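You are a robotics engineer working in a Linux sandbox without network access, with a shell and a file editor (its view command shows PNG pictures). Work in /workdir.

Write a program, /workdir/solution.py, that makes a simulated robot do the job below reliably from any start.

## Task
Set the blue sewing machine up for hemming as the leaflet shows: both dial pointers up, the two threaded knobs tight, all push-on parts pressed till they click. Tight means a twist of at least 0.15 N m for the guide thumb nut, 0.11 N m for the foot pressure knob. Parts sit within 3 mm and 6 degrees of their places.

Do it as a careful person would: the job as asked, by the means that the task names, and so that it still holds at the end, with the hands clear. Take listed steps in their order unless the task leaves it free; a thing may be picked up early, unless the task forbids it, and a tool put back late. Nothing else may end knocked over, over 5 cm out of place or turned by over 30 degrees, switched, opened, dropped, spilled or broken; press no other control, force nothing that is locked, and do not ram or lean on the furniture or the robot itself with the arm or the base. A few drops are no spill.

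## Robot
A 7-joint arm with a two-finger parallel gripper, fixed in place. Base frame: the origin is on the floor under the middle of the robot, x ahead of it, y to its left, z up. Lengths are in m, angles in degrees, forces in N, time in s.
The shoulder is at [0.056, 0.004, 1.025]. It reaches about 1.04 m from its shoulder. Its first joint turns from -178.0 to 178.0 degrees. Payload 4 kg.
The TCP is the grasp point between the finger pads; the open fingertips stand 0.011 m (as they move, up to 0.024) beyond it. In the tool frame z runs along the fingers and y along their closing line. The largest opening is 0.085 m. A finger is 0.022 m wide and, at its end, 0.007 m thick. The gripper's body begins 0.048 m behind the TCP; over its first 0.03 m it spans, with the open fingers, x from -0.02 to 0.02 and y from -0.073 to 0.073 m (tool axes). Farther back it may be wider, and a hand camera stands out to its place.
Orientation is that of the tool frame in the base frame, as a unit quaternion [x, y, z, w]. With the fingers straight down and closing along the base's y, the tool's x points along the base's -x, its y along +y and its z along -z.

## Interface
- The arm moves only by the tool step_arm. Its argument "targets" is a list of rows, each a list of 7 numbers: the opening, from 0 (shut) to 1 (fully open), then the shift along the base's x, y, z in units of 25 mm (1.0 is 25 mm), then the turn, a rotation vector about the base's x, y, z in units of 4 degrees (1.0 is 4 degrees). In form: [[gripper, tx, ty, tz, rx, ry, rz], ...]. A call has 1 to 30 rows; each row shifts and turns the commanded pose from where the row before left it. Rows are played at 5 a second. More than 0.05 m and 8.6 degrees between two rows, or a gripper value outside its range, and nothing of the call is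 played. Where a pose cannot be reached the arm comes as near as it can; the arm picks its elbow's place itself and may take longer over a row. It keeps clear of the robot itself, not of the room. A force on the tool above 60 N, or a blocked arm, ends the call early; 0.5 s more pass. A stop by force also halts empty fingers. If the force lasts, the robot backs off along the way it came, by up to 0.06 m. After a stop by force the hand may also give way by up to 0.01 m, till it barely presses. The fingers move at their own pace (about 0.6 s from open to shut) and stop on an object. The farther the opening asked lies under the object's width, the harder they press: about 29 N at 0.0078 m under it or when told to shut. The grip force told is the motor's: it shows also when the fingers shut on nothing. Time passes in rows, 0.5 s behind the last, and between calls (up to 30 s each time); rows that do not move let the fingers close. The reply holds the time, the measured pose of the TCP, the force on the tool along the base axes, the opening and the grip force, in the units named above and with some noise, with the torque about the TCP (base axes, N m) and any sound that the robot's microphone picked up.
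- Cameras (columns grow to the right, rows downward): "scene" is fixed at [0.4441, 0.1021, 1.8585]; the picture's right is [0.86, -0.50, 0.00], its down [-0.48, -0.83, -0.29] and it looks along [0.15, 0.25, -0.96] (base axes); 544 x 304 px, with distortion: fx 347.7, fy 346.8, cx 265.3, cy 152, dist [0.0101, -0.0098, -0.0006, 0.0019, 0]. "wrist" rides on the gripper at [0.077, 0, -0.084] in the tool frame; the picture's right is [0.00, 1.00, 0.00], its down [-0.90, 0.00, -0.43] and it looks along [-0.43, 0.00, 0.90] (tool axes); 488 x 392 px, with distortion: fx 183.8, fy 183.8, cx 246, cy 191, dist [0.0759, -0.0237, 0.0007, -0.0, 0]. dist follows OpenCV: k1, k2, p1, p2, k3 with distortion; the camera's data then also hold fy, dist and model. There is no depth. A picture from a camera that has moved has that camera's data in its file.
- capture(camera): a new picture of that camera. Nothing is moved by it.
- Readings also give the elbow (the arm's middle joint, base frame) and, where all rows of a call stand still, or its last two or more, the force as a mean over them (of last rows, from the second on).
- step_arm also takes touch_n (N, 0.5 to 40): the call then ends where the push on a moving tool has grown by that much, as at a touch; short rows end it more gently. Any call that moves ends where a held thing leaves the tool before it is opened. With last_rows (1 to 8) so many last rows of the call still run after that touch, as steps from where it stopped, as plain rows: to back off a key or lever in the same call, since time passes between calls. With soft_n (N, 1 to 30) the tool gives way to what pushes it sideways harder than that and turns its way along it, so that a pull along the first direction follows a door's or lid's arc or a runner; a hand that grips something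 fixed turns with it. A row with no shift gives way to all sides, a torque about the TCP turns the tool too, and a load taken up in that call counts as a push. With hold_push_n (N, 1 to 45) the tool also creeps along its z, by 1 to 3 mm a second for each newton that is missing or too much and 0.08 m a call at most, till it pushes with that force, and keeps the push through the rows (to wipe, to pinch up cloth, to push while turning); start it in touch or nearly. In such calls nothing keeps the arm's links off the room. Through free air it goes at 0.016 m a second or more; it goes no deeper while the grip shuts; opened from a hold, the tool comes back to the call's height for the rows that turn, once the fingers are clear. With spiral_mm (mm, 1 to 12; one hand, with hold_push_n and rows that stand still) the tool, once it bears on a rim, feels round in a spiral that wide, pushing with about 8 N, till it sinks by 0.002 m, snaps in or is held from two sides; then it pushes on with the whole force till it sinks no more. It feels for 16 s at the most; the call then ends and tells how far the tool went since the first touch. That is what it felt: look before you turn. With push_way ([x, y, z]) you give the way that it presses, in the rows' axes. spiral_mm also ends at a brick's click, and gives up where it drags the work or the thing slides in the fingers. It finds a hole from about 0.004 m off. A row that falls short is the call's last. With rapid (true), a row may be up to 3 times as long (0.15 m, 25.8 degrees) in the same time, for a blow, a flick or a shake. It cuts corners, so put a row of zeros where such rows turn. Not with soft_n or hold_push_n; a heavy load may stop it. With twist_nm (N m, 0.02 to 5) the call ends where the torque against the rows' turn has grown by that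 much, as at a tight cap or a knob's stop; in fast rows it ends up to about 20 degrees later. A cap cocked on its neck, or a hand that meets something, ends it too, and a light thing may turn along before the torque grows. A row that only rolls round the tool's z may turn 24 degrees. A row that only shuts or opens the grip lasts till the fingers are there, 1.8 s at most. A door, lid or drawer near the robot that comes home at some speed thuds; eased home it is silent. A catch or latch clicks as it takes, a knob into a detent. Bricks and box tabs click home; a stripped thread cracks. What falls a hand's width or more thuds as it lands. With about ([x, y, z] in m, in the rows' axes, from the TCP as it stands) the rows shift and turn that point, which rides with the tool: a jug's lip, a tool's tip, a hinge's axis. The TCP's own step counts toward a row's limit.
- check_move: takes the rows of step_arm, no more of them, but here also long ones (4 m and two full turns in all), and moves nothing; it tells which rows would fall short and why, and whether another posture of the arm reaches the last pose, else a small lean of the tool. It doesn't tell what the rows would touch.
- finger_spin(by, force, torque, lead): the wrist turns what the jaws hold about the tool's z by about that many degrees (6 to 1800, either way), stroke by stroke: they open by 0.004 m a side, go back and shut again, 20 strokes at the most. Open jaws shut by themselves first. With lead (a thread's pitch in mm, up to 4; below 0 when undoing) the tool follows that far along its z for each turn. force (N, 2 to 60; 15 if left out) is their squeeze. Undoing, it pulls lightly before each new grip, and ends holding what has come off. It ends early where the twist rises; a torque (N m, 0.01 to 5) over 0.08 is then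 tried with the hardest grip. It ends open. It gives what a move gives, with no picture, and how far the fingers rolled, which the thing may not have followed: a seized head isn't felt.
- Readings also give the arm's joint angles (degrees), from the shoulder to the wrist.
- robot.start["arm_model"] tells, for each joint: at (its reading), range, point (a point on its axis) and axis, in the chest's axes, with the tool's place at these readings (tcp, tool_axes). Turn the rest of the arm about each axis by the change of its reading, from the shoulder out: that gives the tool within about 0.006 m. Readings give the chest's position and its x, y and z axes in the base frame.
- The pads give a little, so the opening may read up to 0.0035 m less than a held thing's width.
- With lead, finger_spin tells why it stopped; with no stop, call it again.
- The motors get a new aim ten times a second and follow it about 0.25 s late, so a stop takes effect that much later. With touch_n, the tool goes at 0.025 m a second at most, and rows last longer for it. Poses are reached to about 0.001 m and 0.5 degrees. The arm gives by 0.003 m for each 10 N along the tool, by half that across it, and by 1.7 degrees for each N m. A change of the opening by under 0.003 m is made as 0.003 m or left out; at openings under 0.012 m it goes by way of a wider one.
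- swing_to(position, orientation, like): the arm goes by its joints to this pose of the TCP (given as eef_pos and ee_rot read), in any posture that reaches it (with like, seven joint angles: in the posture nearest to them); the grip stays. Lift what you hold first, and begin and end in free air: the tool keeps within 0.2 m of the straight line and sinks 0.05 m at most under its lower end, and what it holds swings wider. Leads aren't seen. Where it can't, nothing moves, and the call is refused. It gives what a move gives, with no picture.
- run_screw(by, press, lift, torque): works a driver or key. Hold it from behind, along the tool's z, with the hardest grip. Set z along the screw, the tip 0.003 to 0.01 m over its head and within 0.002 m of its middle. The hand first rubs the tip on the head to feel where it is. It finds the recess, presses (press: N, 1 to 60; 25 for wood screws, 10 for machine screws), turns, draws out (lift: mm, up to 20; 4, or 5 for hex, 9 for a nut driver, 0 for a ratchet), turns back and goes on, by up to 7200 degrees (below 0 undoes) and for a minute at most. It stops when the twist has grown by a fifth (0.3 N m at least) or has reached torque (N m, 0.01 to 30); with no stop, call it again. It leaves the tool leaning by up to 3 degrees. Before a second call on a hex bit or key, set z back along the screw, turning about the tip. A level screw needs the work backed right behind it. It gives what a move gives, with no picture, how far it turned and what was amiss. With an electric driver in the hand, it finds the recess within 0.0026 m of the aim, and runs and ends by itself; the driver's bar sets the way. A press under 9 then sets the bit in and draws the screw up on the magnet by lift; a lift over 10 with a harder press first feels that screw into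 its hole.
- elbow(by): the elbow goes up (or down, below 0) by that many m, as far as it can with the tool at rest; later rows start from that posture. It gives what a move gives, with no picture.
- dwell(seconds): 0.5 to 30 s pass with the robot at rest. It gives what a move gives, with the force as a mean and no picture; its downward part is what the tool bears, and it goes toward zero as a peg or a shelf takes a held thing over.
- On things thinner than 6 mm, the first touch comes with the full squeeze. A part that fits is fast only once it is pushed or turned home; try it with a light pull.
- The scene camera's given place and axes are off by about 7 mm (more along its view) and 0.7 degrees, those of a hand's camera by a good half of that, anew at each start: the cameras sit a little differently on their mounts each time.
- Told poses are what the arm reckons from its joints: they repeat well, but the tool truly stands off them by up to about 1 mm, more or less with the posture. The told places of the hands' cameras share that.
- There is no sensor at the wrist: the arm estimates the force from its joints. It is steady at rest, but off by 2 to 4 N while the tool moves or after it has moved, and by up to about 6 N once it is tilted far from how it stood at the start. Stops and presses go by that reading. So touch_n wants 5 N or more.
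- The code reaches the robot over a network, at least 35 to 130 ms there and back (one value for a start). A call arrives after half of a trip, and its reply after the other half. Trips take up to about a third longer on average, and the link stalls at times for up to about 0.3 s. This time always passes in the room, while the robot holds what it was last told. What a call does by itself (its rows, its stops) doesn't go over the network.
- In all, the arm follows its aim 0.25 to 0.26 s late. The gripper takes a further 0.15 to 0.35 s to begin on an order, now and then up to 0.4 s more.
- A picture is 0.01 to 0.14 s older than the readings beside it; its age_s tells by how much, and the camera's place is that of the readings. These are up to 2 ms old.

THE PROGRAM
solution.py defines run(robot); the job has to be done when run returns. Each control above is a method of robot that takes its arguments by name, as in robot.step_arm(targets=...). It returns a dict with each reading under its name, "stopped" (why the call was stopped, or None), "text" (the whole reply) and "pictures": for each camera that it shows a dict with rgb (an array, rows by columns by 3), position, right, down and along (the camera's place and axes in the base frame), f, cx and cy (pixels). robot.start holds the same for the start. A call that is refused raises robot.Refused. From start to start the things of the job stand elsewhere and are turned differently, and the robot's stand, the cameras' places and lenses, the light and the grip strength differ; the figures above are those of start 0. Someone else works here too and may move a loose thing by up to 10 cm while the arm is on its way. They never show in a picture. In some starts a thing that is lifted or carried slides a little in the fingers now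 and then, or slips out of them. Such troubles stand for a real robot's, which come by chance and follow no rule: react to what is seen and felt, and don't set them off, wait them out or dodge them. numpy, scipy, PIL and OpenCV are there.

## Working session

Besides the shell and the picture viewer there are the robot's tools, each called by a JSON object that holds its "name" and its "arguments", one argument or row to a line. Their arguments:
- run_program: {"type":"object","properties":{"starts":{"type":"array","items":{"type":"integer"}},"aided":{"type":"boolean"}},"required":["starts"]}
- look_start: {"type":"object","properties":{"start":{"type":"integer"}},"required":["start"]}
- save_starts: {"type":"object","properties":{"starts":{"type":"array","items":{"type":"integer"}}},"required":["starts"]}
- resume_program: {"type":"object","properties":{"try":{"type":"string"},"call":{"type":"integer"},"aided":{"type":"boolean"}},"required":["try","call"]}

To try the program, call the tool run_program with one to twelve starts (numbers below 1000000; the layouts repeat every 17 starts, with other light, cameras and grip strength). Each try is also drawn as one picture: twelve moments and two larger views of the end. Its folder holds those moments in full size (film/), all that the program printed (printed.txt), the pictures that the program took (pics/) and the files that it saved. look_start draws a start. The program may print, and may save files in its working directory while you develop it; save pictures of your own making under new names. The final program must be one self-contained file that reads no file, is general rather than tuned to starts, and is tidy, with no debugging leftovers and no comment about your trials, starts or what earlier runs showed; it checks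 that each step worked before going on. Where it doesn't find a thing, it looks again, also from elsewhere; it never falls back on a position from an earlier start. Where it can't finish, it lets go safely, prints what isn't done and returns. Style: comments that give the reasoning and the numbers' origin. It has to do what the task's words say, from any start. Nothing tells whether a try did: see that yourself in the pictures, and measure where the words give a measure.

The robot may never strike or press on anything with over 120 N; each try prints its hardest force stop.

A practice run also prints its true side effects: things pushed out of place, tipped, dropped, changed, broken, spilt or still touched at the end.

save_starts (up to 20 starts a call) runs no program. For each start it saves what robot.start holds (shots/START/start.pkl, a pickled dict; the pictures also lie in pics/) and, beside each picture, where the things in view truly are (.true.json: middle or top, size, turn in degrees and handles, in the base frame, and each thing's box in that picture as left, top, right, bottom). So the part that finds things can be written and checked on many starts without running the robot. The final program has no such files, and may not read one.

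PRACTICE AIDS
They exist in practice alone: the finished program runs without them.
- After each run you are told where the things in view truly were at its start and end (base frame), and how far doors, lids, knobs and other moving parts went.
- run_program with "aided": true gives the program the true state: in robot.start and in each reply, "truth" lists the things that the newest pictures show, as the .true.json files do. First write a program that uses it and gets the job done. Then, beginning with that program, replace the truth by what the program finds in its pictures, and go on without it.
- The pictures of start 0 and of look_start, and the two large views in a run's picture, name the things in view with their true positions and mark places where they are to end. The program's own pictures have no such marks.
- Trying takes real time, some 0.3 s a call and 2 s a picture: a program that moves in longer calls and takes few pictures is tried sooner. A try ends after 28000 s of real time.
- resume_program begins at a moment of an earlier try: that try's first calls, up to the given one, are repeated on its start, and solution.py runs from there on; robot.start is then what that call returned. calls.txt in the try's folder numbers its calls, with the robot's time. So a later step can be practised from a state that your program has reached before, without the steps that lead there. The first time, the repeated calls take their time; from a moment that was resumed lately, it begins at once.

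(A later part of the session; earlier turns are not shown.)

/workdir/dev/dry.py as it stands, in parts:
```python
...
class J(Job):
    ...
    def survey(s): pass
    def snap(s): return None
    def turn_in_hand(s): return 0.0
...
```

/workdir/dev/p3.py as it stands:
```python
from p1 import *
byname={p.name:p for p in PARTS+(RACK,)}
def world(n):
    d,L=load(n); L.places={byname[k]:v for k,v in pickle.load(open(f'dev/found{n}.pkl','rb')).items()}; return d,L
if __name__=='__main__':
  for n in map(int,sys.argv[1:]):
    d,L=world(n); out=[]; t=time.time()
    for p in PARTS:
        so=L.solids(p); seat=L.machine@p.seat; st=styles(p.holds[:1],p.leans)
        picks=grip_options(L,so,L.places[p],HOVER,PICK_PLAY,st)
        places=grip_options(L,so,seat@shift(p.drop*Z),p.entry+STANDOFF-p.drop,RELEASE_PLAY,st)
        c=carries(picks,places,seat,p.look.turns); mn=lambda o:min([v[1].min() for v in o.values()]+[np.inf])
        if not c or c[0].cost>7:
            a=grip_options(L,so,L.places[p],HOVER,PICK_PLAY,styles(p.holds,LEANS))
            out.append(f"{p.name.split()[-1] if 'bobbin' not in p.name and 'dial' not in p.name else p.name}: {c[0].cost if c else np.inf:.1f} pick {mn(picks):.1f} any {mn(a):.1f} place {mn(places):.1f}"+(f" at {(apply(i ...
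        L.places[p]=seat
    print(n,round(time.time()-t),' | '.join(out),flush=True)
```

```bash
cd /workdir && export OMP_NUM_THREADS=1 OPENBLAS_NUM_THREADS=1; sed -i 's/^    def snap(s): return None/    def snap(s): return None\n    def look_over(s,p): pass/' dev/dry.py; (timeout 130 python3 dev/dry.py 27 > /tmp/a.out 2>&1 &); timeout 130 python3 dev/dry.py 26 2>&1 | tail -4 | cut -c1-400; for i in $(seq 1 25); do pgrep -f "dry.py 27" >/dev/null || break; sleep 1; done; tail -4 /tmp/a.out | cut -c1-400; cmp solution.py <(cat src/*.py) && echo clean
```

```text
26  stroke 12/36/2.1;  drag [ -2. -35.   0.];  stroke 12/0/0.8;The machine is set up.
 => 17 669 431 cpu 74
27  aside hem guide [-425. -118.] [-345. -159.] 0.4 0.0;  stroke 12/36/2.2;  stroke 12/12/0.8;  aside hemming thread spool [-20.  98.] [227. -88.] 6.0 2.0;The machine is set up.
 => 17 751 480 cpu 78
clean
```

{"name": "run_program", "arguments": {
  "starts": [1036,1037,1038,1039,1040,1041,1042,1043,1044,1045,1046,1047]
}}

```text
start 1036: the program ran to its end; ended at 1756 s after 1014 calls; force stops 0; side effects: none; picture: runs/054_start1036/film.png
truly, at the start (base frame, m): bobbin case middle [0.565, 0.425, 0.747], turned -134.0 degrees; wound bobbin middle [0.221, 0.43, 0.746], turned -20.0 degrees; hem guide middle [0.187, 0.314, 0.748], turned 143.0 degrees; top cover middle [0.392, 0.183, 0.746], turned -53.0 degrees; spool felt middle [0.382, 0.401, 0.754], turned -48.0 degrees; hemming thread spool middle [0.486, 0.065, 0.768], turned 14.0 degrees; bare steel bobbin middle [0.608, 0.058, 0.746], turned 100.0 degrees; bobbin cover middle [0.338, 0.45, 0.758], turned -48.0 degrees; guide thumb nut middle [0.239, 0.249, 0.745], turned 67.0 degrees; stitch dial middle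 [0.65, 0.337, 0.749], turned -179.0 degrees; length dial middle [0.755, 0.272, 0.749], turned 105.0 degrees; small handwheel middle [0.846, 0.148, 0.751], turned -49.0 degrees; foot pressure knob middle [0.682, 0.081, 0.749], turned 7.0 degrees; thread guide post middle [0.383, 0.497, 0.766], turned -48.0 degrees; tension wheel middle [0.686, -0.043, 0.747], turned 154.0 degrees; spool pin middle [0.429, 0.445, 0.791], turned -48.0 degrees
truly, at the end (base frame, m): hem guide middle [0.477, 0.236, 0.803], turned -45.0 degrees; top cover middle [0.584, 0.243, 0.951], turned -45.0 degrees; spool felt middle [0.601, 0.226, 0.963], turned 57.0 degrees; hemming thread spool middle [0.602, 0.227, 0.993], turned -136.0 degrees; bare steel bobbin middle [0.647, 0.18, 0.964], turned -80.0 degrees; bobbin cover middle [0.429, 0.287, 0.797], turned 135.0 degrees; guide thumb nut middle [0.478, 0.235, 0.803], turned 170.0 degrees; stitch dial middle [0.6, 0.151, 0.906], turned -45.0 degrees; length dial middle [0.6, 0.151, 0.838], turned -45.0 degrees; small handwheel middle [0.672, 0.151, 0.906], turned -135.0 degrees; foot pressure knob middle [0.482, 0.342, 0.954], turned -98.0 degrees; thread guide post middle [0.52, 0.308, 0.966], turned -49.0 degrees; tension wheel middle [0.553, 0.274, 0.965], turned 169.0 degrees; spool cap middle [0.601, 0.227, 1.029], turned 26.0 degrees
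The machine is set up.

start 1037: the program ran to its end; ended at 2099 s after 1136 calls; force stops 0; side effects: none; picture: runs/054_start1037/film.png
truly, at the start (base frame, m): bobbin case middle [0.5, 0.193, 0.747], turned -52.0 degrees; wound bobbin middle [0.316, 0.232, 0.746], turned -114.0 degrees; hem guide middle [0.282, 0.324, 0.748], turned -43.0 degrees; top cover middle [0.442, 0.152, 0.746], turned -45.0 degrees; spool felt middle [0.361, 0.395, 0.754], turned -45.0 degrees; hemming thread spool middle [0.757, 0.159, 0.768], turned -158.0 degrees; bare steel bobbin middle [0.621, 0.072, 0.746], turned 153.0 degrees; bobbin cover middle [0.314, 0.442, 0.758], turned -45.0 degrees; guide thumb nut middle [0.614, 0.414, 0.745], turned -27.0 degrees; stitch dial middle [0.649, 0.008, 0.749], turned -11.0 degrees; length dial middle [0.703, 0.099, 0.749], turned -109.0 degrees; small handwheel middle [0.825, 0.207, 0.751], turned 77.0 degrees; foot pressure knob middle [0.366, 0.284, 0.749], turned -101.0 degrees; thread guide post middle [0.356, 0.491, 0.766], turned -45.0 degrees; tension wheel middle [0.35, 0.156, 0.747], turned 55.0 degrees; spool pin middle [0.406, 0.442, 0.791], turned -45.0 degrees
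truly, at the end (base frame, m): hem guide middle [0.513, 0.271, 0.803], turned -45.0 degrees; top cover middle [0.62, 0.279, 0.951], turned -45.0 degrees; spool felt middle [0.636, 0.262, 0.963], turned -134.0 degrees; hemming thread spool middle [0.637, 0.262, 0.993], turned 98.0 degrees; bare steel bobbin middle [0.683, 0.216, 0.964], turned -28.0 degrees; bobbin cover middle [0.464, 0.322, 0.797], turned 135.0 degrees; guide thumb nut middle [0.513, 0.27, 0.803], turned -156.0 degrees; stitch dial middle [0.635, 0.186, 0.906], turned -45.0 degrees; length dial middle [0.635, 0.186, 0.838], turned -45.0 degrees; small handwheel middle [0.707, 0.187, 0.906], turned -135.0 degrees; foot pressure knob middle [0.517, 0.377, 0.954], turned 4.0 degrees; thread guide post middle [0.555, 0.343, 0.966], turned -45.0 degrees; tension wheel middle [0.588, 0.31, 0.965], turned -76.0 degrees; spool cap middle [0.636, 0.262, 1.029], turned -150.0 degrees
tension wheel: the fingers did not get hold of it
The machine is set up.

start 1038: the program ran to its end; ended at 1989 s after 1132 calls; force stops 0; side effects: none; picture: runs/054_start1038/film.png
truly, at the start (base frame, m): bobbin case middle [0.272, 0.641, 0.747], turned -111.0 degrees; wound bobbin middle [0.116, 0.405, 0.746], turned -151.0 degrees; hem guide middle [0.061, 0.329, 0.748], turned 165.0 degrees; top cover middle [0.288, 0.307, 0.746], turned -3.0 degrees; spool felt middle [0.12, 0.492, 0.754], turned -12.0 degrees; bare steel bobbin middle [0.683, 0.282, 0.746], turned 56.0 degrees; bobbin cover middle [0.056, 0.506, 0.758], turned -12.0 degrees; guide thumb nut middle [0.454, 0.36, 0.745], turned -141.0 degrees; stitch dial middle [0.581, 0.459, 0.749], turned 73.0 degrees; length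 dial middle [0.675, 0.444, 0.749], turned 116.0 degrees; small handwheel middle [0.583, 0.664, 0.751], turned -126.0 degrees; foot pressure knob middle [0.356, 0.376, 0.749], turned 166.0 degrees; thread guide post middle [0.064, 0.57, 0.766], turned -12.0 degrees; tension wheel middle [0.538, 0.385, 0.747], turned 67.0 degrees; spool pin middle [0.132, 0.556, 0.791], turned -12.0 degrees; spool cap middle [0.58, 0.293, 0.747], turned -7.0 degrees
truly, at the end (base frame, m): hem guide middle [0.321, 0.454, 0.803], turned 0.0 degrees; top cover middle [0.391, 0.534, 0.951], turned 0.0 degrees; spool felt middle [0.415, 0.535, 0.963], turned 79.0 degrees; hemming thread spool middle [0.416, 0.535, 0.993], turned 22.0 degrees; bare steel bobbin middle [0.48, 0.535, 0.964], turned 146.0 degrees; bobbin cover middle [0.25, 0.456, 0.797], turned 180.0 degrees; guide thumb nut middle [0.322, 0.454, 0.803], turned -132.0 degrees; stitch dial middle [0.468, 0.481, 0.906], turned 0.0 degrees; length dial middle [0.468, 0.481, 0.838], turned 0.0 degrees; small handwheel middle [0.518, 0.532, 0.906], turned -90.0 degrees; foot pressure knob middle [0.249, 0.532, 0.954], turned -134.0 degrees; thread guide post middle [0.3, 0.535, 0.966], turned -12.0 degrees; tension wheel middle [0.347, 0.535, 0.965], turned -22.0 degrees; spool cap middle [0.415, 0.535, 1.029], turned 129.0 degrees
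The machine is set up.

start 1039: the program ran to its end; ended at 1740 s after 1003 calls; force stops 0; side effects: none; picture: runs/054_start1039/film.png
truly, at the start (base frame, m): bobbin case middle [0.676, -0.115, 0.747], turned 28.0 degrees; wound bobbin middle [0.265, -0.351, 0.746], turned 118.0 degrees; hem guide middle [0.536, -0.086, 0.748], turned -107.0 degrees; top cover middle [0.202, -0.288, 0.746], turned -133.0 degrees; spool felt middle [0.593, -0.306, 0.754], turned -113.0 degrees; hemming thread spool middle [0.288, -0.68, 0.768], turned -70.0 degrees; bare steel bobbin middle [0.191, -0.53, 0.746], turned -46.0 degrees; bobbin cover middle [0.619, -0.245, 0.758], turned -113.0 degrees; guide thumb nut middle [0.31, -0.15, 0.745], turned 120.0 degrees; stitch dial middle [0.279, -0.585, 0.749], turned -37.0 degrees; length dial middle [0.105, -0.58, 0.749], turned 4.0 degrees; small handwheel middle [0.483, -0.543, 0.751], turned -65.0 degrees; foot pressure knob middle [0.122, -0.492, 0.749], turned 117.0 degrees; thread guide post middle [0.681, -0.266, 0.766], turned -113.0 degrees; tension wheel middle [0.31, -0.296, 0.747], turned -70.0 degrees; spool pin middle [0.653, -0.331, 0.791], turned -113.0 degrees
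truly, at the end (base frame, m): hem guide middle [0.377, -0.335, 0.803], turned -135.0 degrees; top cover middle [0.385, -0.443, 0.951], turned -135.0 degrees; spool felt middle [0.368, -0.46, 0.963], turned -68.0 degrees; hemming thread spool middle [0.367, -0.461, 0.993], turned -70.0 degrees; bare steel bobbin middle [0.322, -0.506, 0.964], turned -136.0 degrees; bobbin cover middle [0.428, -0.287, 0.797], turned -135.0 degrees; guide thumb nut middle [0.376, -0.337, 0.803], turned -4.0 degrees; stitch dial middle [0.292, -0.459, 0.906], turned -135.0 degrees; length dial middle [0.292, -0.459, 0.838], turned -135.0 degrees; small handwheel middle [0.293, -0.53, 0.906], turned -45.0 degrees; foot pressure knob middle [0.483, -0.34, 0.954], turned 87.0 degrees; thread guide post middle [0.449, -0.378, 0.966], turned -113.0 degrees; tension wheel middle [0.416, -0.412, 0.965], turned 34.0 degrees; spool cap middle [0.367, -0.46, 1.029], turned -101.0 degrees
The machine is set up.

start 1040: the program ran to its end; ended at 1859 s after 995 calls; force stops 0; side effects: none; picture: runs/054_start1040/film.png
truly, at the start (base frame, m): bobbin case middle [0.31, 0.59, 0.747], turned 103.0 degrees; hem guide middle [0.247, 0.33, 0.748], turned -177.0 degrees; top cover middle [0.442, 0.152, 0.746], turned -45.0 degrees; spool felt middle [0.396, 0.41, 0.754], turned -25.0 degrees; hemming thread spool middle [0.576, 0.067, 0.768], turned -87.0 degrees; bare steel bobbin middle [0.584, 0.001, 0.746], turned 144.0 degrees; bobbin cover middle [0.336, 0.438, 0.758], turned -25.0 degrees; guide thumb nut middle [0.402, 0.103, 0.745], turned -134.0 degrees; stitch dial middle [0.85, 0.134, 0.749], turned 105.0 degrees; length dial middle [0.693, 0.025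, 0.749], turned -65.0 degrees; small handwheel middle [0.803, 0.308, 0.751], turned 106.0 degrees; foot pressure knob middle [0.375, 0.288, 0.749], turned -31.0 degrees; thread guide post middle [0.359, 0.499, 0.766], turned -25.0 degrees; tension wheel middle [0.735, 0.071, 0.747], turned -157.0 degrees; spool pin middle [0.423, 0.469, 0.791], turned -25.0 degrees; spool cap middle [0.698, 0.122, 0.747], turned -156.0 degrees
truly, at the end (base frame, m): hem guide middle [0.512, 0.271, 0.803], turned -43.0 degrees; top cover middle [0.62, 0.279, 0.951], turned -45.0 degrees; spool felt middle [0.637, 0.262, 0.963], turned 50.0 degrees; hemming thread spool middle [0.637, 0.261, 0.993], turned 124.0 degrees; bare steel bobbin middle [0.683, 0.216, 0.964], turned -35.0 degrees; bobbin cover middle [0.464, 0.322, 0.797], turned 135.0 degrees; guide thumb nut middle [0.513, 0.27, 0.803], turned 88.0 degrees; stitch dial middle [0.635, 0.186, 0.906], turned -45.0 degrees; length dial middle [0.635, 0.186, 0.838], turned -45.0 degrees; small handwheel middle [0.707, 0.187, 0.906], turned 45.0 degrees; foot pressure knob middle [0.517, 0.377, 0.954], turned 58.0 degrees; thread guide post middle [0.555, 0.343, 0.966], turned -26.0 degrees; tension wheel middle [0.588, 0.31, 0.965], turned 128.0 degrees; spool cap middle [0.637, 0.262, 1.029], turned 70.0 degrees
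The machine is set up.

start 1041: the program ran to its end; ended at 1823 s after 1039 calls; force stops 0; side effects: none; picture: runs/054_start1041/film.png
truly, at the start (base frame, m): bobbin case middle [0.357, 0.036, 0.747], turned -74.0 degrees; wound bobbin middle [0.705, 0.084, 0.746], turned 3.0 degrees; hem guide middle [0.372, -0.049, 0.748], turned 32.0 degrees; top cover middle [0.37, -0.305, 0.746], turned -90.0 degrees; spool felt middle [0.618, -0.098, 0.754], turned -111.0 degrees; hemming thread spool middle [0.406, -0.552, 0.768], turned 69.0 degrees; bare steel bobbin middle [0.31, -0.557, 0.746], turned 123.0 degrees; bobbin cover middle [0.642, -0.036, 0.758], turned -111.0 degrees; guide thumb nut middle [0.537, 0.075, 0.745], turned 44.0 degrees; stitch dial middle [0.489, -0.549, 0.749], turned 83.0 degrees; length dial middle [0.57, -0.58, 0.749], turned 72.0 degrees; small handwheel middle [0.703, -0.485, 0.751], turned 142.0 degrees; foot pressure knob middle [0.431, -0.337, 0.749], turned -24.0 degrees; thread guide post middle [0.704, -0.055, 0.766], turned -111.0 degrees; tension wheel middle [0.383, -0.456, 0.747], turned 70.0 degrees; spool pin middle [0.679, -0.12, 0.791], turned -111.0 degrees
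truly, at the end (base frame, m): hem guide middle [0.504, -0.27, 0.803], turned -90.0 degrees; top cover middle [0.585, -0.341, 0.951], turned -90.0 degrees; spool felt middle [0.585, -0.365, 0.963], turned -5.0 degrees; hemming thread spool middle [0.586, -0.366, 0.993], turned -170.0 degrees; bare steel bobbin middle [0.585, -0.43, 0.964], turned -118.0 degrees; bobbin cover middle [0.506, -0.2, 0.797], turned -90.0 degrees; guide thumb nut middle [0.504, -0.272, 0.803], turned 161.0 degrees; stitch dial middle [0.531, -0.418, 0.906], turned -90.0 degrees; length dial middle [0.531, -0.417, 0.838], turned -90.0 degrees; small handwheel middle [0.582, -0.468, 0.906], turned 180.0 degrees; foot pressure knob middle [0.582, -0.199, 0.954], turned 65.0 degrees; thread guide post middle [0.585, -0.25, 0.966], turned -112.0 degrees; tension wheel middle [0.585, -0.297, 0.965], turned 86.0 degrees; spool cap middle [0.586, -0.366, 1.029], turned 162.0 degrees
guide thumb nut: it was not where it had been seen
The machine is set up.

start 1042: the program ran to its end; ended at 1756 s after 986 calls; force stops 0; side effects: none; picture: runs/054_start1042/film.png
truly, at the start (base frame, m): wound bobbin middle [0.784, -0.088, 0.746], turned -81.0 degrees; hem guide middle [0.563, 0.046, 0.748], turned -35.0 degrees; top cover middle [0.386, -0.063, 0.746], turned -122.0 degrees; spool felt middle [0.636, -0.134, 0.754], turned -154.0 degrees; hemming thread spool middle [0.394, -0.602, 0.768], turned 170.0 degrees; bare steel bobbin middle [0.229, -0.232, 0.746], turned 50.0 degrees; bobbin cover middle [0.696, -0.105, 0.758], turned -154.0 degrees; stitch dial middle [0.575, -0.37, 0.749], turned 71.0 degrees; length dial middle [0.154, -0.316, 0.749],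 turned -87.0 degrees; small handwheel middle [0.237, -0.457, 0.751], turned -140.0 degrees; foot pressure knob middle [0.498, -0.438, 0.749], turned 65.0 degrees; thread guide post middle [0.729, -0.161, 0.766], turned -154.0 degrees; tension wheel middle [0.257, -0.356, 0.747], turned 153.0 degrees; spool pin middle [0.666, -0.192, 0.791], turned -154.0 degrees; spool cap middle [0.303, -0.43, 0.747], turned 39.0 degrees
truly, at the end (base frame, m): hem guide middle [0.448, -0.194, 0.803], turned -135.0 degrees; top cover middle [0.455, -0.302, 0.951], turned -135.0 degrees; spool felt middle [0.439, -0.319, 0.963], turned -18.0 degrees; hemming thread spool middle [0.439, -0.318, 0.993], turned 169.0 degrees; bare steel bobbin middle [0.393, -0.365, 0.964], turned 170.0 degrees; bobbin cover middle [0.499, -0.146, 0.797], turned -135.0 degrees; guide thumb nut middle [0.447, -0.195, 0.803], turned -159.0 degrees; stitch dial middle [0.363, -0.317, 0.906], turned -135.0 degrees; length dial middle [0.363, -0.317, 0.838], turned -135.0 degrees; small handwheel middle [0.363, -0.389, 0.906], turned -45.0 degrees; foot pressure knob middle [0.554, -0.199, 0.954], turned 95.0 degrees; thread guide post middle [0.52, -0.237, 0.966], turned -154.0 degrees; tension wheel middle [0.486, -0.27, 0.965], turned 139.0 degrees; spool cap middle [0.439, -0.319, 1.029], turned -80.0 degrees; leaflet middle [0.773, -0.477, 1.043], turned -135.0 degrees
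guide thumb nut: the fingers met something above it
The machine is set up.

start 1043: the program ran to its end; ended at 1819 s after 1018 calls; force stops 0; side effects: none; picture: runs/054_start1043/film.png
truly, at the start (base frame, m): bobbin case middle [0.274, 0.448, 0.747], turned 118.0 degrees; wound bobbin middle [0.681, 0.261, 0.746], turned -21.0 degrees; hem guide middle [0.431, 0.646, 0.748], turned 38.0 degrees; top cover middle [0.31, 0.237, 0.746], turned 80.0 degrees; spool felt middle [0.495, 0.468, 0.754], turned -108.0 degrees; hemming thread spool middle [0.69, 0.042, 0.768], turned 95.0 degrees; bobbin cover middle [0.515, 0.531, 0.758], turned -108.0 degrees; guide thumb nut middle [0.639, 0.341, 0.745], turned 153.0 degrees; stitch dial middle [0.486, 0.013, 0.749], turned 146.0 degrees; length dial middle [0.352, 0.028, 0.749], turned -136.0 degrees; small handwheel middle [0.437, -0.071, 0.751], turned -43.0 degrees; foot pressure knob middle [0.339, -0.037, 0.749], turned 170.0 degrees; thread guide post middle [0.578, 0.515, 0.766], turned -108.0 degrees; tension wheel middle [0.389, 0.148, 0.747], turned 107.0 degrees; spool pin middle [0.557, 0.449, 0.791], turned -108.0 degrees; spool cap middle [0.649, 0.21, 0.747], turned -101.0 degrees
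truly, at the end (base frame, m): hem guide middle [0.454, 0.28, 0.803], turned -90.0 degrees; top cover middle [0.535, 0.209, 0.951], turned -90.0 degrees; hemming thread spool middle [0.535, 0.185, 0.993], turned -55.0 degrees; bare steel bobbin middle [0.535, 0.12, 0.964], turned 63.0 degrees; bobbin cover middle [0.456, 0.35, 0.797], turned -90.0 degrees; guide thumb nut middle [0.454, 0.278, 0.803], turned -24.0 degrees; stitch dial middle [0.481, 0.133, 0.906], turned -90.0 degrees; length dial middle [0.481, 0.132, 0.838], turned -90.0 degrees; small handwheel middle [0.532, 0.082, 0.906], turned -180.0 degrees; foot pressure knob middle [0.532, 0.351, 0.954], turned -70.0 degrees; thread guide post middle [0.535, 0.3, 0.966], turned -108.0 degrees; tension wheel middle [0.535, 0.253, 0.965], turned 16.0 degrees; spool cap middle [0.535, 0.185, 1.029], turned 49.0 degrees; leaflet middle [0.884, 0.31, 1.043], turned -90.0 degrees
The machine is set up.

start 1044: the program ran to its end; ended at 2008 s after 1125 calls; force stops 0; side effects: none; picture: runs/054_start1044/film.png
truly, at the start (base frame, m): bobbin case middle [0.484, 0.52, 0.747], turned 119.0 degrees; wound bobbin middle [0.162, 0.487, 0.746], turned 167.0 degrees; hem guide middle [0.203, 0.309, 0.748], turned 153.0 degrees; top cover middle [0.406, 0.183, 0.746], turned -45.0 degrees; spool felt middle [0.309, 0.464, 0.754], turned -38.0 degrees; hemming thread spool middle [0.71, 0.284, 0.768], turned 80.0 degrees; bare steel bobbin middle [0.493, 0.019, 0.746], turned -33.0 degrees; bobbin cover middle [0.257, 0.505, 0.758], turned -38.0 degrees; guide thumb nut middle [0.165, 0.565, 0.745], turned 51.0 degrees; stitch dial middle [0.63, 0.393, 0.749], turned 70.0 degrees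; length dial middle [0.673, 0.202, 0.749], turned 150.0 degrees; small handwheel middle [0.532, 0.075, 0.751], turned 38.0 degrees; foot pressure knob middle [0.61, 0.023, 0.749], turned -5.0 degrees; thread guide post middle [0.293, 0.559, 0.766], turned -38.0 degrees; tension wheel middle [0.608, 0.156, 0.747], turned 153.0 degrees; spool pin middle [0.348, 0.516, 0.791], turned -38.0 degrees
truly, at the end (base frame, m): hem guide middle [0.406, 0.306, 0.803], turned -44.0 degrees; top cover middle [0.513, 0.313, 0.951], turned -45.0 degrees; spool felt middle [0.53, 0.297, 0.963], turned 33.0 degrees; hemming thread spool middle [0.53, 0.297, 0.993], turned 78.0 degrees; bare steel bobbin middle [0.576, 0.251, 0.964], turned -33.0 degrees; bobbin cover middle [0.358, 0.358, 0.797], turned 135.0 degrees; guide thumb nut middle [0.407, 0.305, 0.803], turned 153.0 degrees; stitch dial middle [0.529, 0.222, 0.906], turned -45.0 degrees; length dial middle [0.529, 0.222, 0.838], turned -45.0 degrees; small handwheel middle [0.601, 0.222, 0.906], turned -135.0 degrees; foot pressure knob middle [0.411, 0.412, 0.954], turned 156.0 degrees; thread guide post middle [0.449, 0.378, 0.966], turned -38.0 degrees; tension wheel middle [0.482, 0.345, 0.965], turned 48.0 degrees; spool cap middle [0.53, 0.297, 1.029], turned -160.0 degrees
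bobbin case: the fingers did not get hold of it
spool felt: it slipped out of the fingers
The machine is set up.

start 1045: the program ran to its end; ended at 1377 s after 807 calls; force stops 0; side effects: hm press on the floor; picture: runs/054_start1045/film.png
truly, at the start (base frame, m): wound bobbin middle [0.462, -0.387, 0.746], turned 131.0 degrees; hem guide middle [0.63, -0.437, 0.748], turned 10.0 degrees; top cover middle [0.245, -0.32, 0.746], turned -180.0 degrees; spool felt middle [0.465, -0.472, 0.754], turned -174.0 degrees; hemming thread spool middle [-0.017, -0.566, 0.768], turned -101.0 degrees; bare steel bobbin middle [0.037, -0.281, 0.746], turned -10.0 degrees; bobbin cover middle [0.53, -0.465, 0.758], turned -174.0 degrees; guide thumb nut middle [0.472, -0.24, 0.745], turned -114.0 degrees; stitch dial middle [0.066, -0.469, 0.749], turned -95.0 degrees; length dial middle [0.095, -0.657, 0.749], turned 30.0 degrees; small handwheel middle [-0.01, -0.49, 0.751], turned -103.0 degrees; foot pressure knob middle [0.038, -0.374, 0.749], turned -53.0 degrees; thread guide post middle [0.542, -0.529, 0.766], turned -174.0 degrees; tension wheel middle [0.26, -0.379, 0.747], turned -38.0 degrees; spool pin middle [0.473, -0.537, 0.791], turned -174.0 degrees; spool cap middle [0.199, -0.382, 0.747], turned 2.0 degrees
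truly, at the end (base frame, m): hem guide middle [0.28, -0.453, 0.803], turned -179.0 degrees; top cover middle [0.209, -0.535, 0.951], turned -180.0 degrees; spool felt middle [0.465, -0.472, 0.754], turned -174.0 degrees; hemming thread spool middle [-0.017, -0.566, 0.768], turned -101.0 degrees; bare steel bobbin middle [0.037, -0.281, 0.746], turned -10.0 degrees; bobbin cover middle [0.35, -0.456, 0.797], turned 180.0 degrees; guide thumb nut middle [0.278, -0.454, 0.803], turned -64.0 degrees; stitch dial middle [0.132, -0.481, 0.906], turned -180.0 degrees; length dial middle [0.133, -0.481, 0.838], turned 180.0 degrees; small handwheel middle [0.082, -0.532, 0.906], turned 90.0 degrees; thread guide post middle [0.542, -0.529, 0.766], turned -174.0 degrees; tension wheel middle [0.26, -0.379, 0.747], turned -38.0 degrees; spool pin middle [0.473, -0.537, 0.791], turned -174.0 degrees; spool cap middle [0.199, -0.382, 0.747], turned 2.0 degrees
top cover: the fingers met something above it
foot pressure knob: it slipped out of the fingers
foot pressure knob: the hand cannot get at it
foot pressure knob: there is no free way for the arm
foot pressure knob: there is no free way for the arm
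foot pressure knob: there is no free way for the arm
foot pressure knob: there is no free way for the arm
foot pressure knob: there is no free way for the arm
foot pressure knob: there is no free way for the arm
Not done: foot pressure knob, thread guide post, tension wheel, bare steel bobbin, spool pin, spool felt, hemming thread spool, spool cap

start 1046: the program ran to its end; ended at 1734 s after 985 calls; force stops 0; side effects: none; picture: runs/054_start1046/film.png
truly, at the start (base frame, m): bobbin case middle [0.741, 0.134, 0.747], turned 91.0 degrees; wound bobbin middle [0.467, 0.485, 0.746], turned -142.0 degrees; hem guide middle [0.396, 0.387, 0.748], turned -65.0 degrees; top cover middle [0.426, 0.208, 0.746], turned -94.0 degrees; spool felt middle [0.547, 0.424, 0.754], turned -96.0 degrees; hemming thread spool middle [0.412, 0.045, 0.768], turned 12.0 degrees; bare steel bobbin middle [0.669, -0.02, 0.746], turned 42.0 degrees; bobbin cover middle [0.554, 0.49, 0.758], turned -96.0 degrees; guide thumb nut middle [0.35, 0.487, 0.745], turned 101.0 degrees; stitch dial middle [0.333, 0.225, 0.749], turned -5.0 degrees; length dial middle [0.398, -0.049, 0.749], turned 168.0 degrees; small handwheel middle [0.592, -0.029, 0.751], turned 11.0 degrees; foot pressure knob middle [0.336, -0.022, 0.749], turned 171.0 degrees; thread guide post middle [0.619, 0.487, 0.766], turned -96.0 degrees; tension wheel middle [0.465, -0.111, 0.747], turned -144.0 degrees; spool cap middle [0.71, 0.213, 0.747], turned -165.0 degrees
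truly, at the end (base frame, m): hem guide middle [0.503, 0.23, 0.803], turned -89.0 degrees; top cover middle [0.585, 0.159, 0.951], turned -90.0 degrees; spool felt middle [0.584, 0.135, 0.963], turned 25.0 degrees; hemming thread spool middle [0.585, 0.136, 0.993], turned 12.0 degrees; bare steel bobbin middle [0.585, 0.071, 0.964], turned -139.0 degrees; bobbin cover middle [0.506, 0.3, 0.797], turned -90.0 degrees; guide thumb nut middle [0.504, 0.228, 0.803], turned 158.0 degrees; stitch dial middle [0.531, 0.083, 0.906], turned -90.0 degrees; length dial middle [0.531, 0.083, 0.838], turned -90.0 degrees; small handwheel middle [0.582, 0.032, 0.906], turned -180.0 degrees; foot pressure knob middle [0.582, 0.301, 0.954], turned -84.0 degrees; thread guide post middle [0.585, 0.25, 0.966], turned -50.0 degrees; tension wheel middle [0.585, 0.203, 0.965], turned -128.0 degrees; spool cap middle [0.585, 0.136, 1.029], turned -166.0 degrees
top cover: it has shifted
The machine is set up.

start 1047: the program ran to its end; ended at 3742 s after 2072 calls; force stops 0; side effects: none; picture: runs/054_start1047/film.png
truly, at the start (base frame, m): bobbin case middle [0.088, 0.564, 0.747], turned 23.0 degrees; wound bobbin middle [0.23, 0.834, 0.746], turned -99.0 degrees; hem guide middle [0.058, 0.742, 0.748], turned -74.0 degrees; top cover middle [0.264, 0.419, 0.746], turned -27.0 degrees; spool felt middle [0.199, 0.603, 0.754], turned -28.0 degrees; hemming thread spool middle [0.508, 0.606, 0.768], turned 4.0 degrees; bare steel bobbin middle [0.593, 0.442, 0.746], turned 121.0 degrees; bobbin cover middle [0.141, 0.634, 0.758], turned -28.0 degrees; guide thumb nut middle [0.125, 0.515, 0.745], turned -48.0 degrees; stitch dial middle [0.527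, 0.388, 0.751], turned 138.0 degrees; length dial middle [0.44, 0.209, 0.749], turned -92.0 degrees; small handwheel middle [0.629, 0.378, 0.751], turned -67.0 degrees; foot pressure knob middle [0.424, 0.321, 0.749], turned -126.0 degrees; thread guide post middle [0.167, 0.694, 0.766], turned -28.0 degrees; tension wheel middle [0.601, 0.543, 0.747], turned -64.0 degrees; spool pin middle [0.229, 0.661, 0.791], turned -28.0 degrees
truly, at the end (base frame, m): hem guide middle [0.335, 0.518, 0.803], turned -45.0 degrees; top cover middle [0.443, 0.526, 0.951], turned -45.0 degrees; spool felt middle [0.46, 0.51, 0.963], turned 18.0 degrees; hemming thread spool middle [0.508, 0.606, 0.768], turned 4.0 degrees; bare steel bobbin middle [0.506, 0.464, 0.964], turned -52.0 degrees; bobbin cover middle [0.287, 0.57, 0.797], turned -45.0 degrees; guide thumb nut middle [0.337, 0.518, 0.803], turned 7.0 degrees; stitch dial middle [0.458, 0.434, 0.906], turned -45.0 degrees; length dial middle [0.458, 0.434, 0.838], turned -45.0 degrees; small handwheel middle [0.53, 0.434, 0.906], turned -135.0 degrees; foot pressure knob middle [0.34, 0.624, 0.954], turned 84.0 degrees; thread guide post middle [0.378, 0.59, 0.966], turned -148.0 degrees; tension wheel middle [0.412, 0.557, 0.965], turned -139.0 degrees; spool pin middle [0.46, 0.509, 0.99], turned 2.0 degrees; spool cap middle [0.639, 0.492, 0.747], turned -152.0 degrees
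hemming thread spool: the hand cannot get at it
hemming thread spool: the hand cannot get at it
hemming thread spool: the hand cannot get at it
hemming thread spool: the fingers did not get hold of it
hemming thread spool: the fingers did not get hold of it
hemming thread spool: it was not found
hemming thread spool: the fingers did not get hold of it
hemming thread spool: the hand cannot get at it
Not done: hemming thread spool, spool cap
```

```bash
cd /workdir && ls -la solution.py && python3 -m py_compile solution.py && echo compiles && (cat src_054/*.py | cmp - solution.py && echo "identical to the version of run 054"); grep -nE "truth|open\(|pickle|imwrite|np\.save|np\.load" solution.py | head
```

```text
-rw-r--r-- 1 agent agent 118343 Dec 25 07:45 solution.py
compiles
identical to the version of run 054
```

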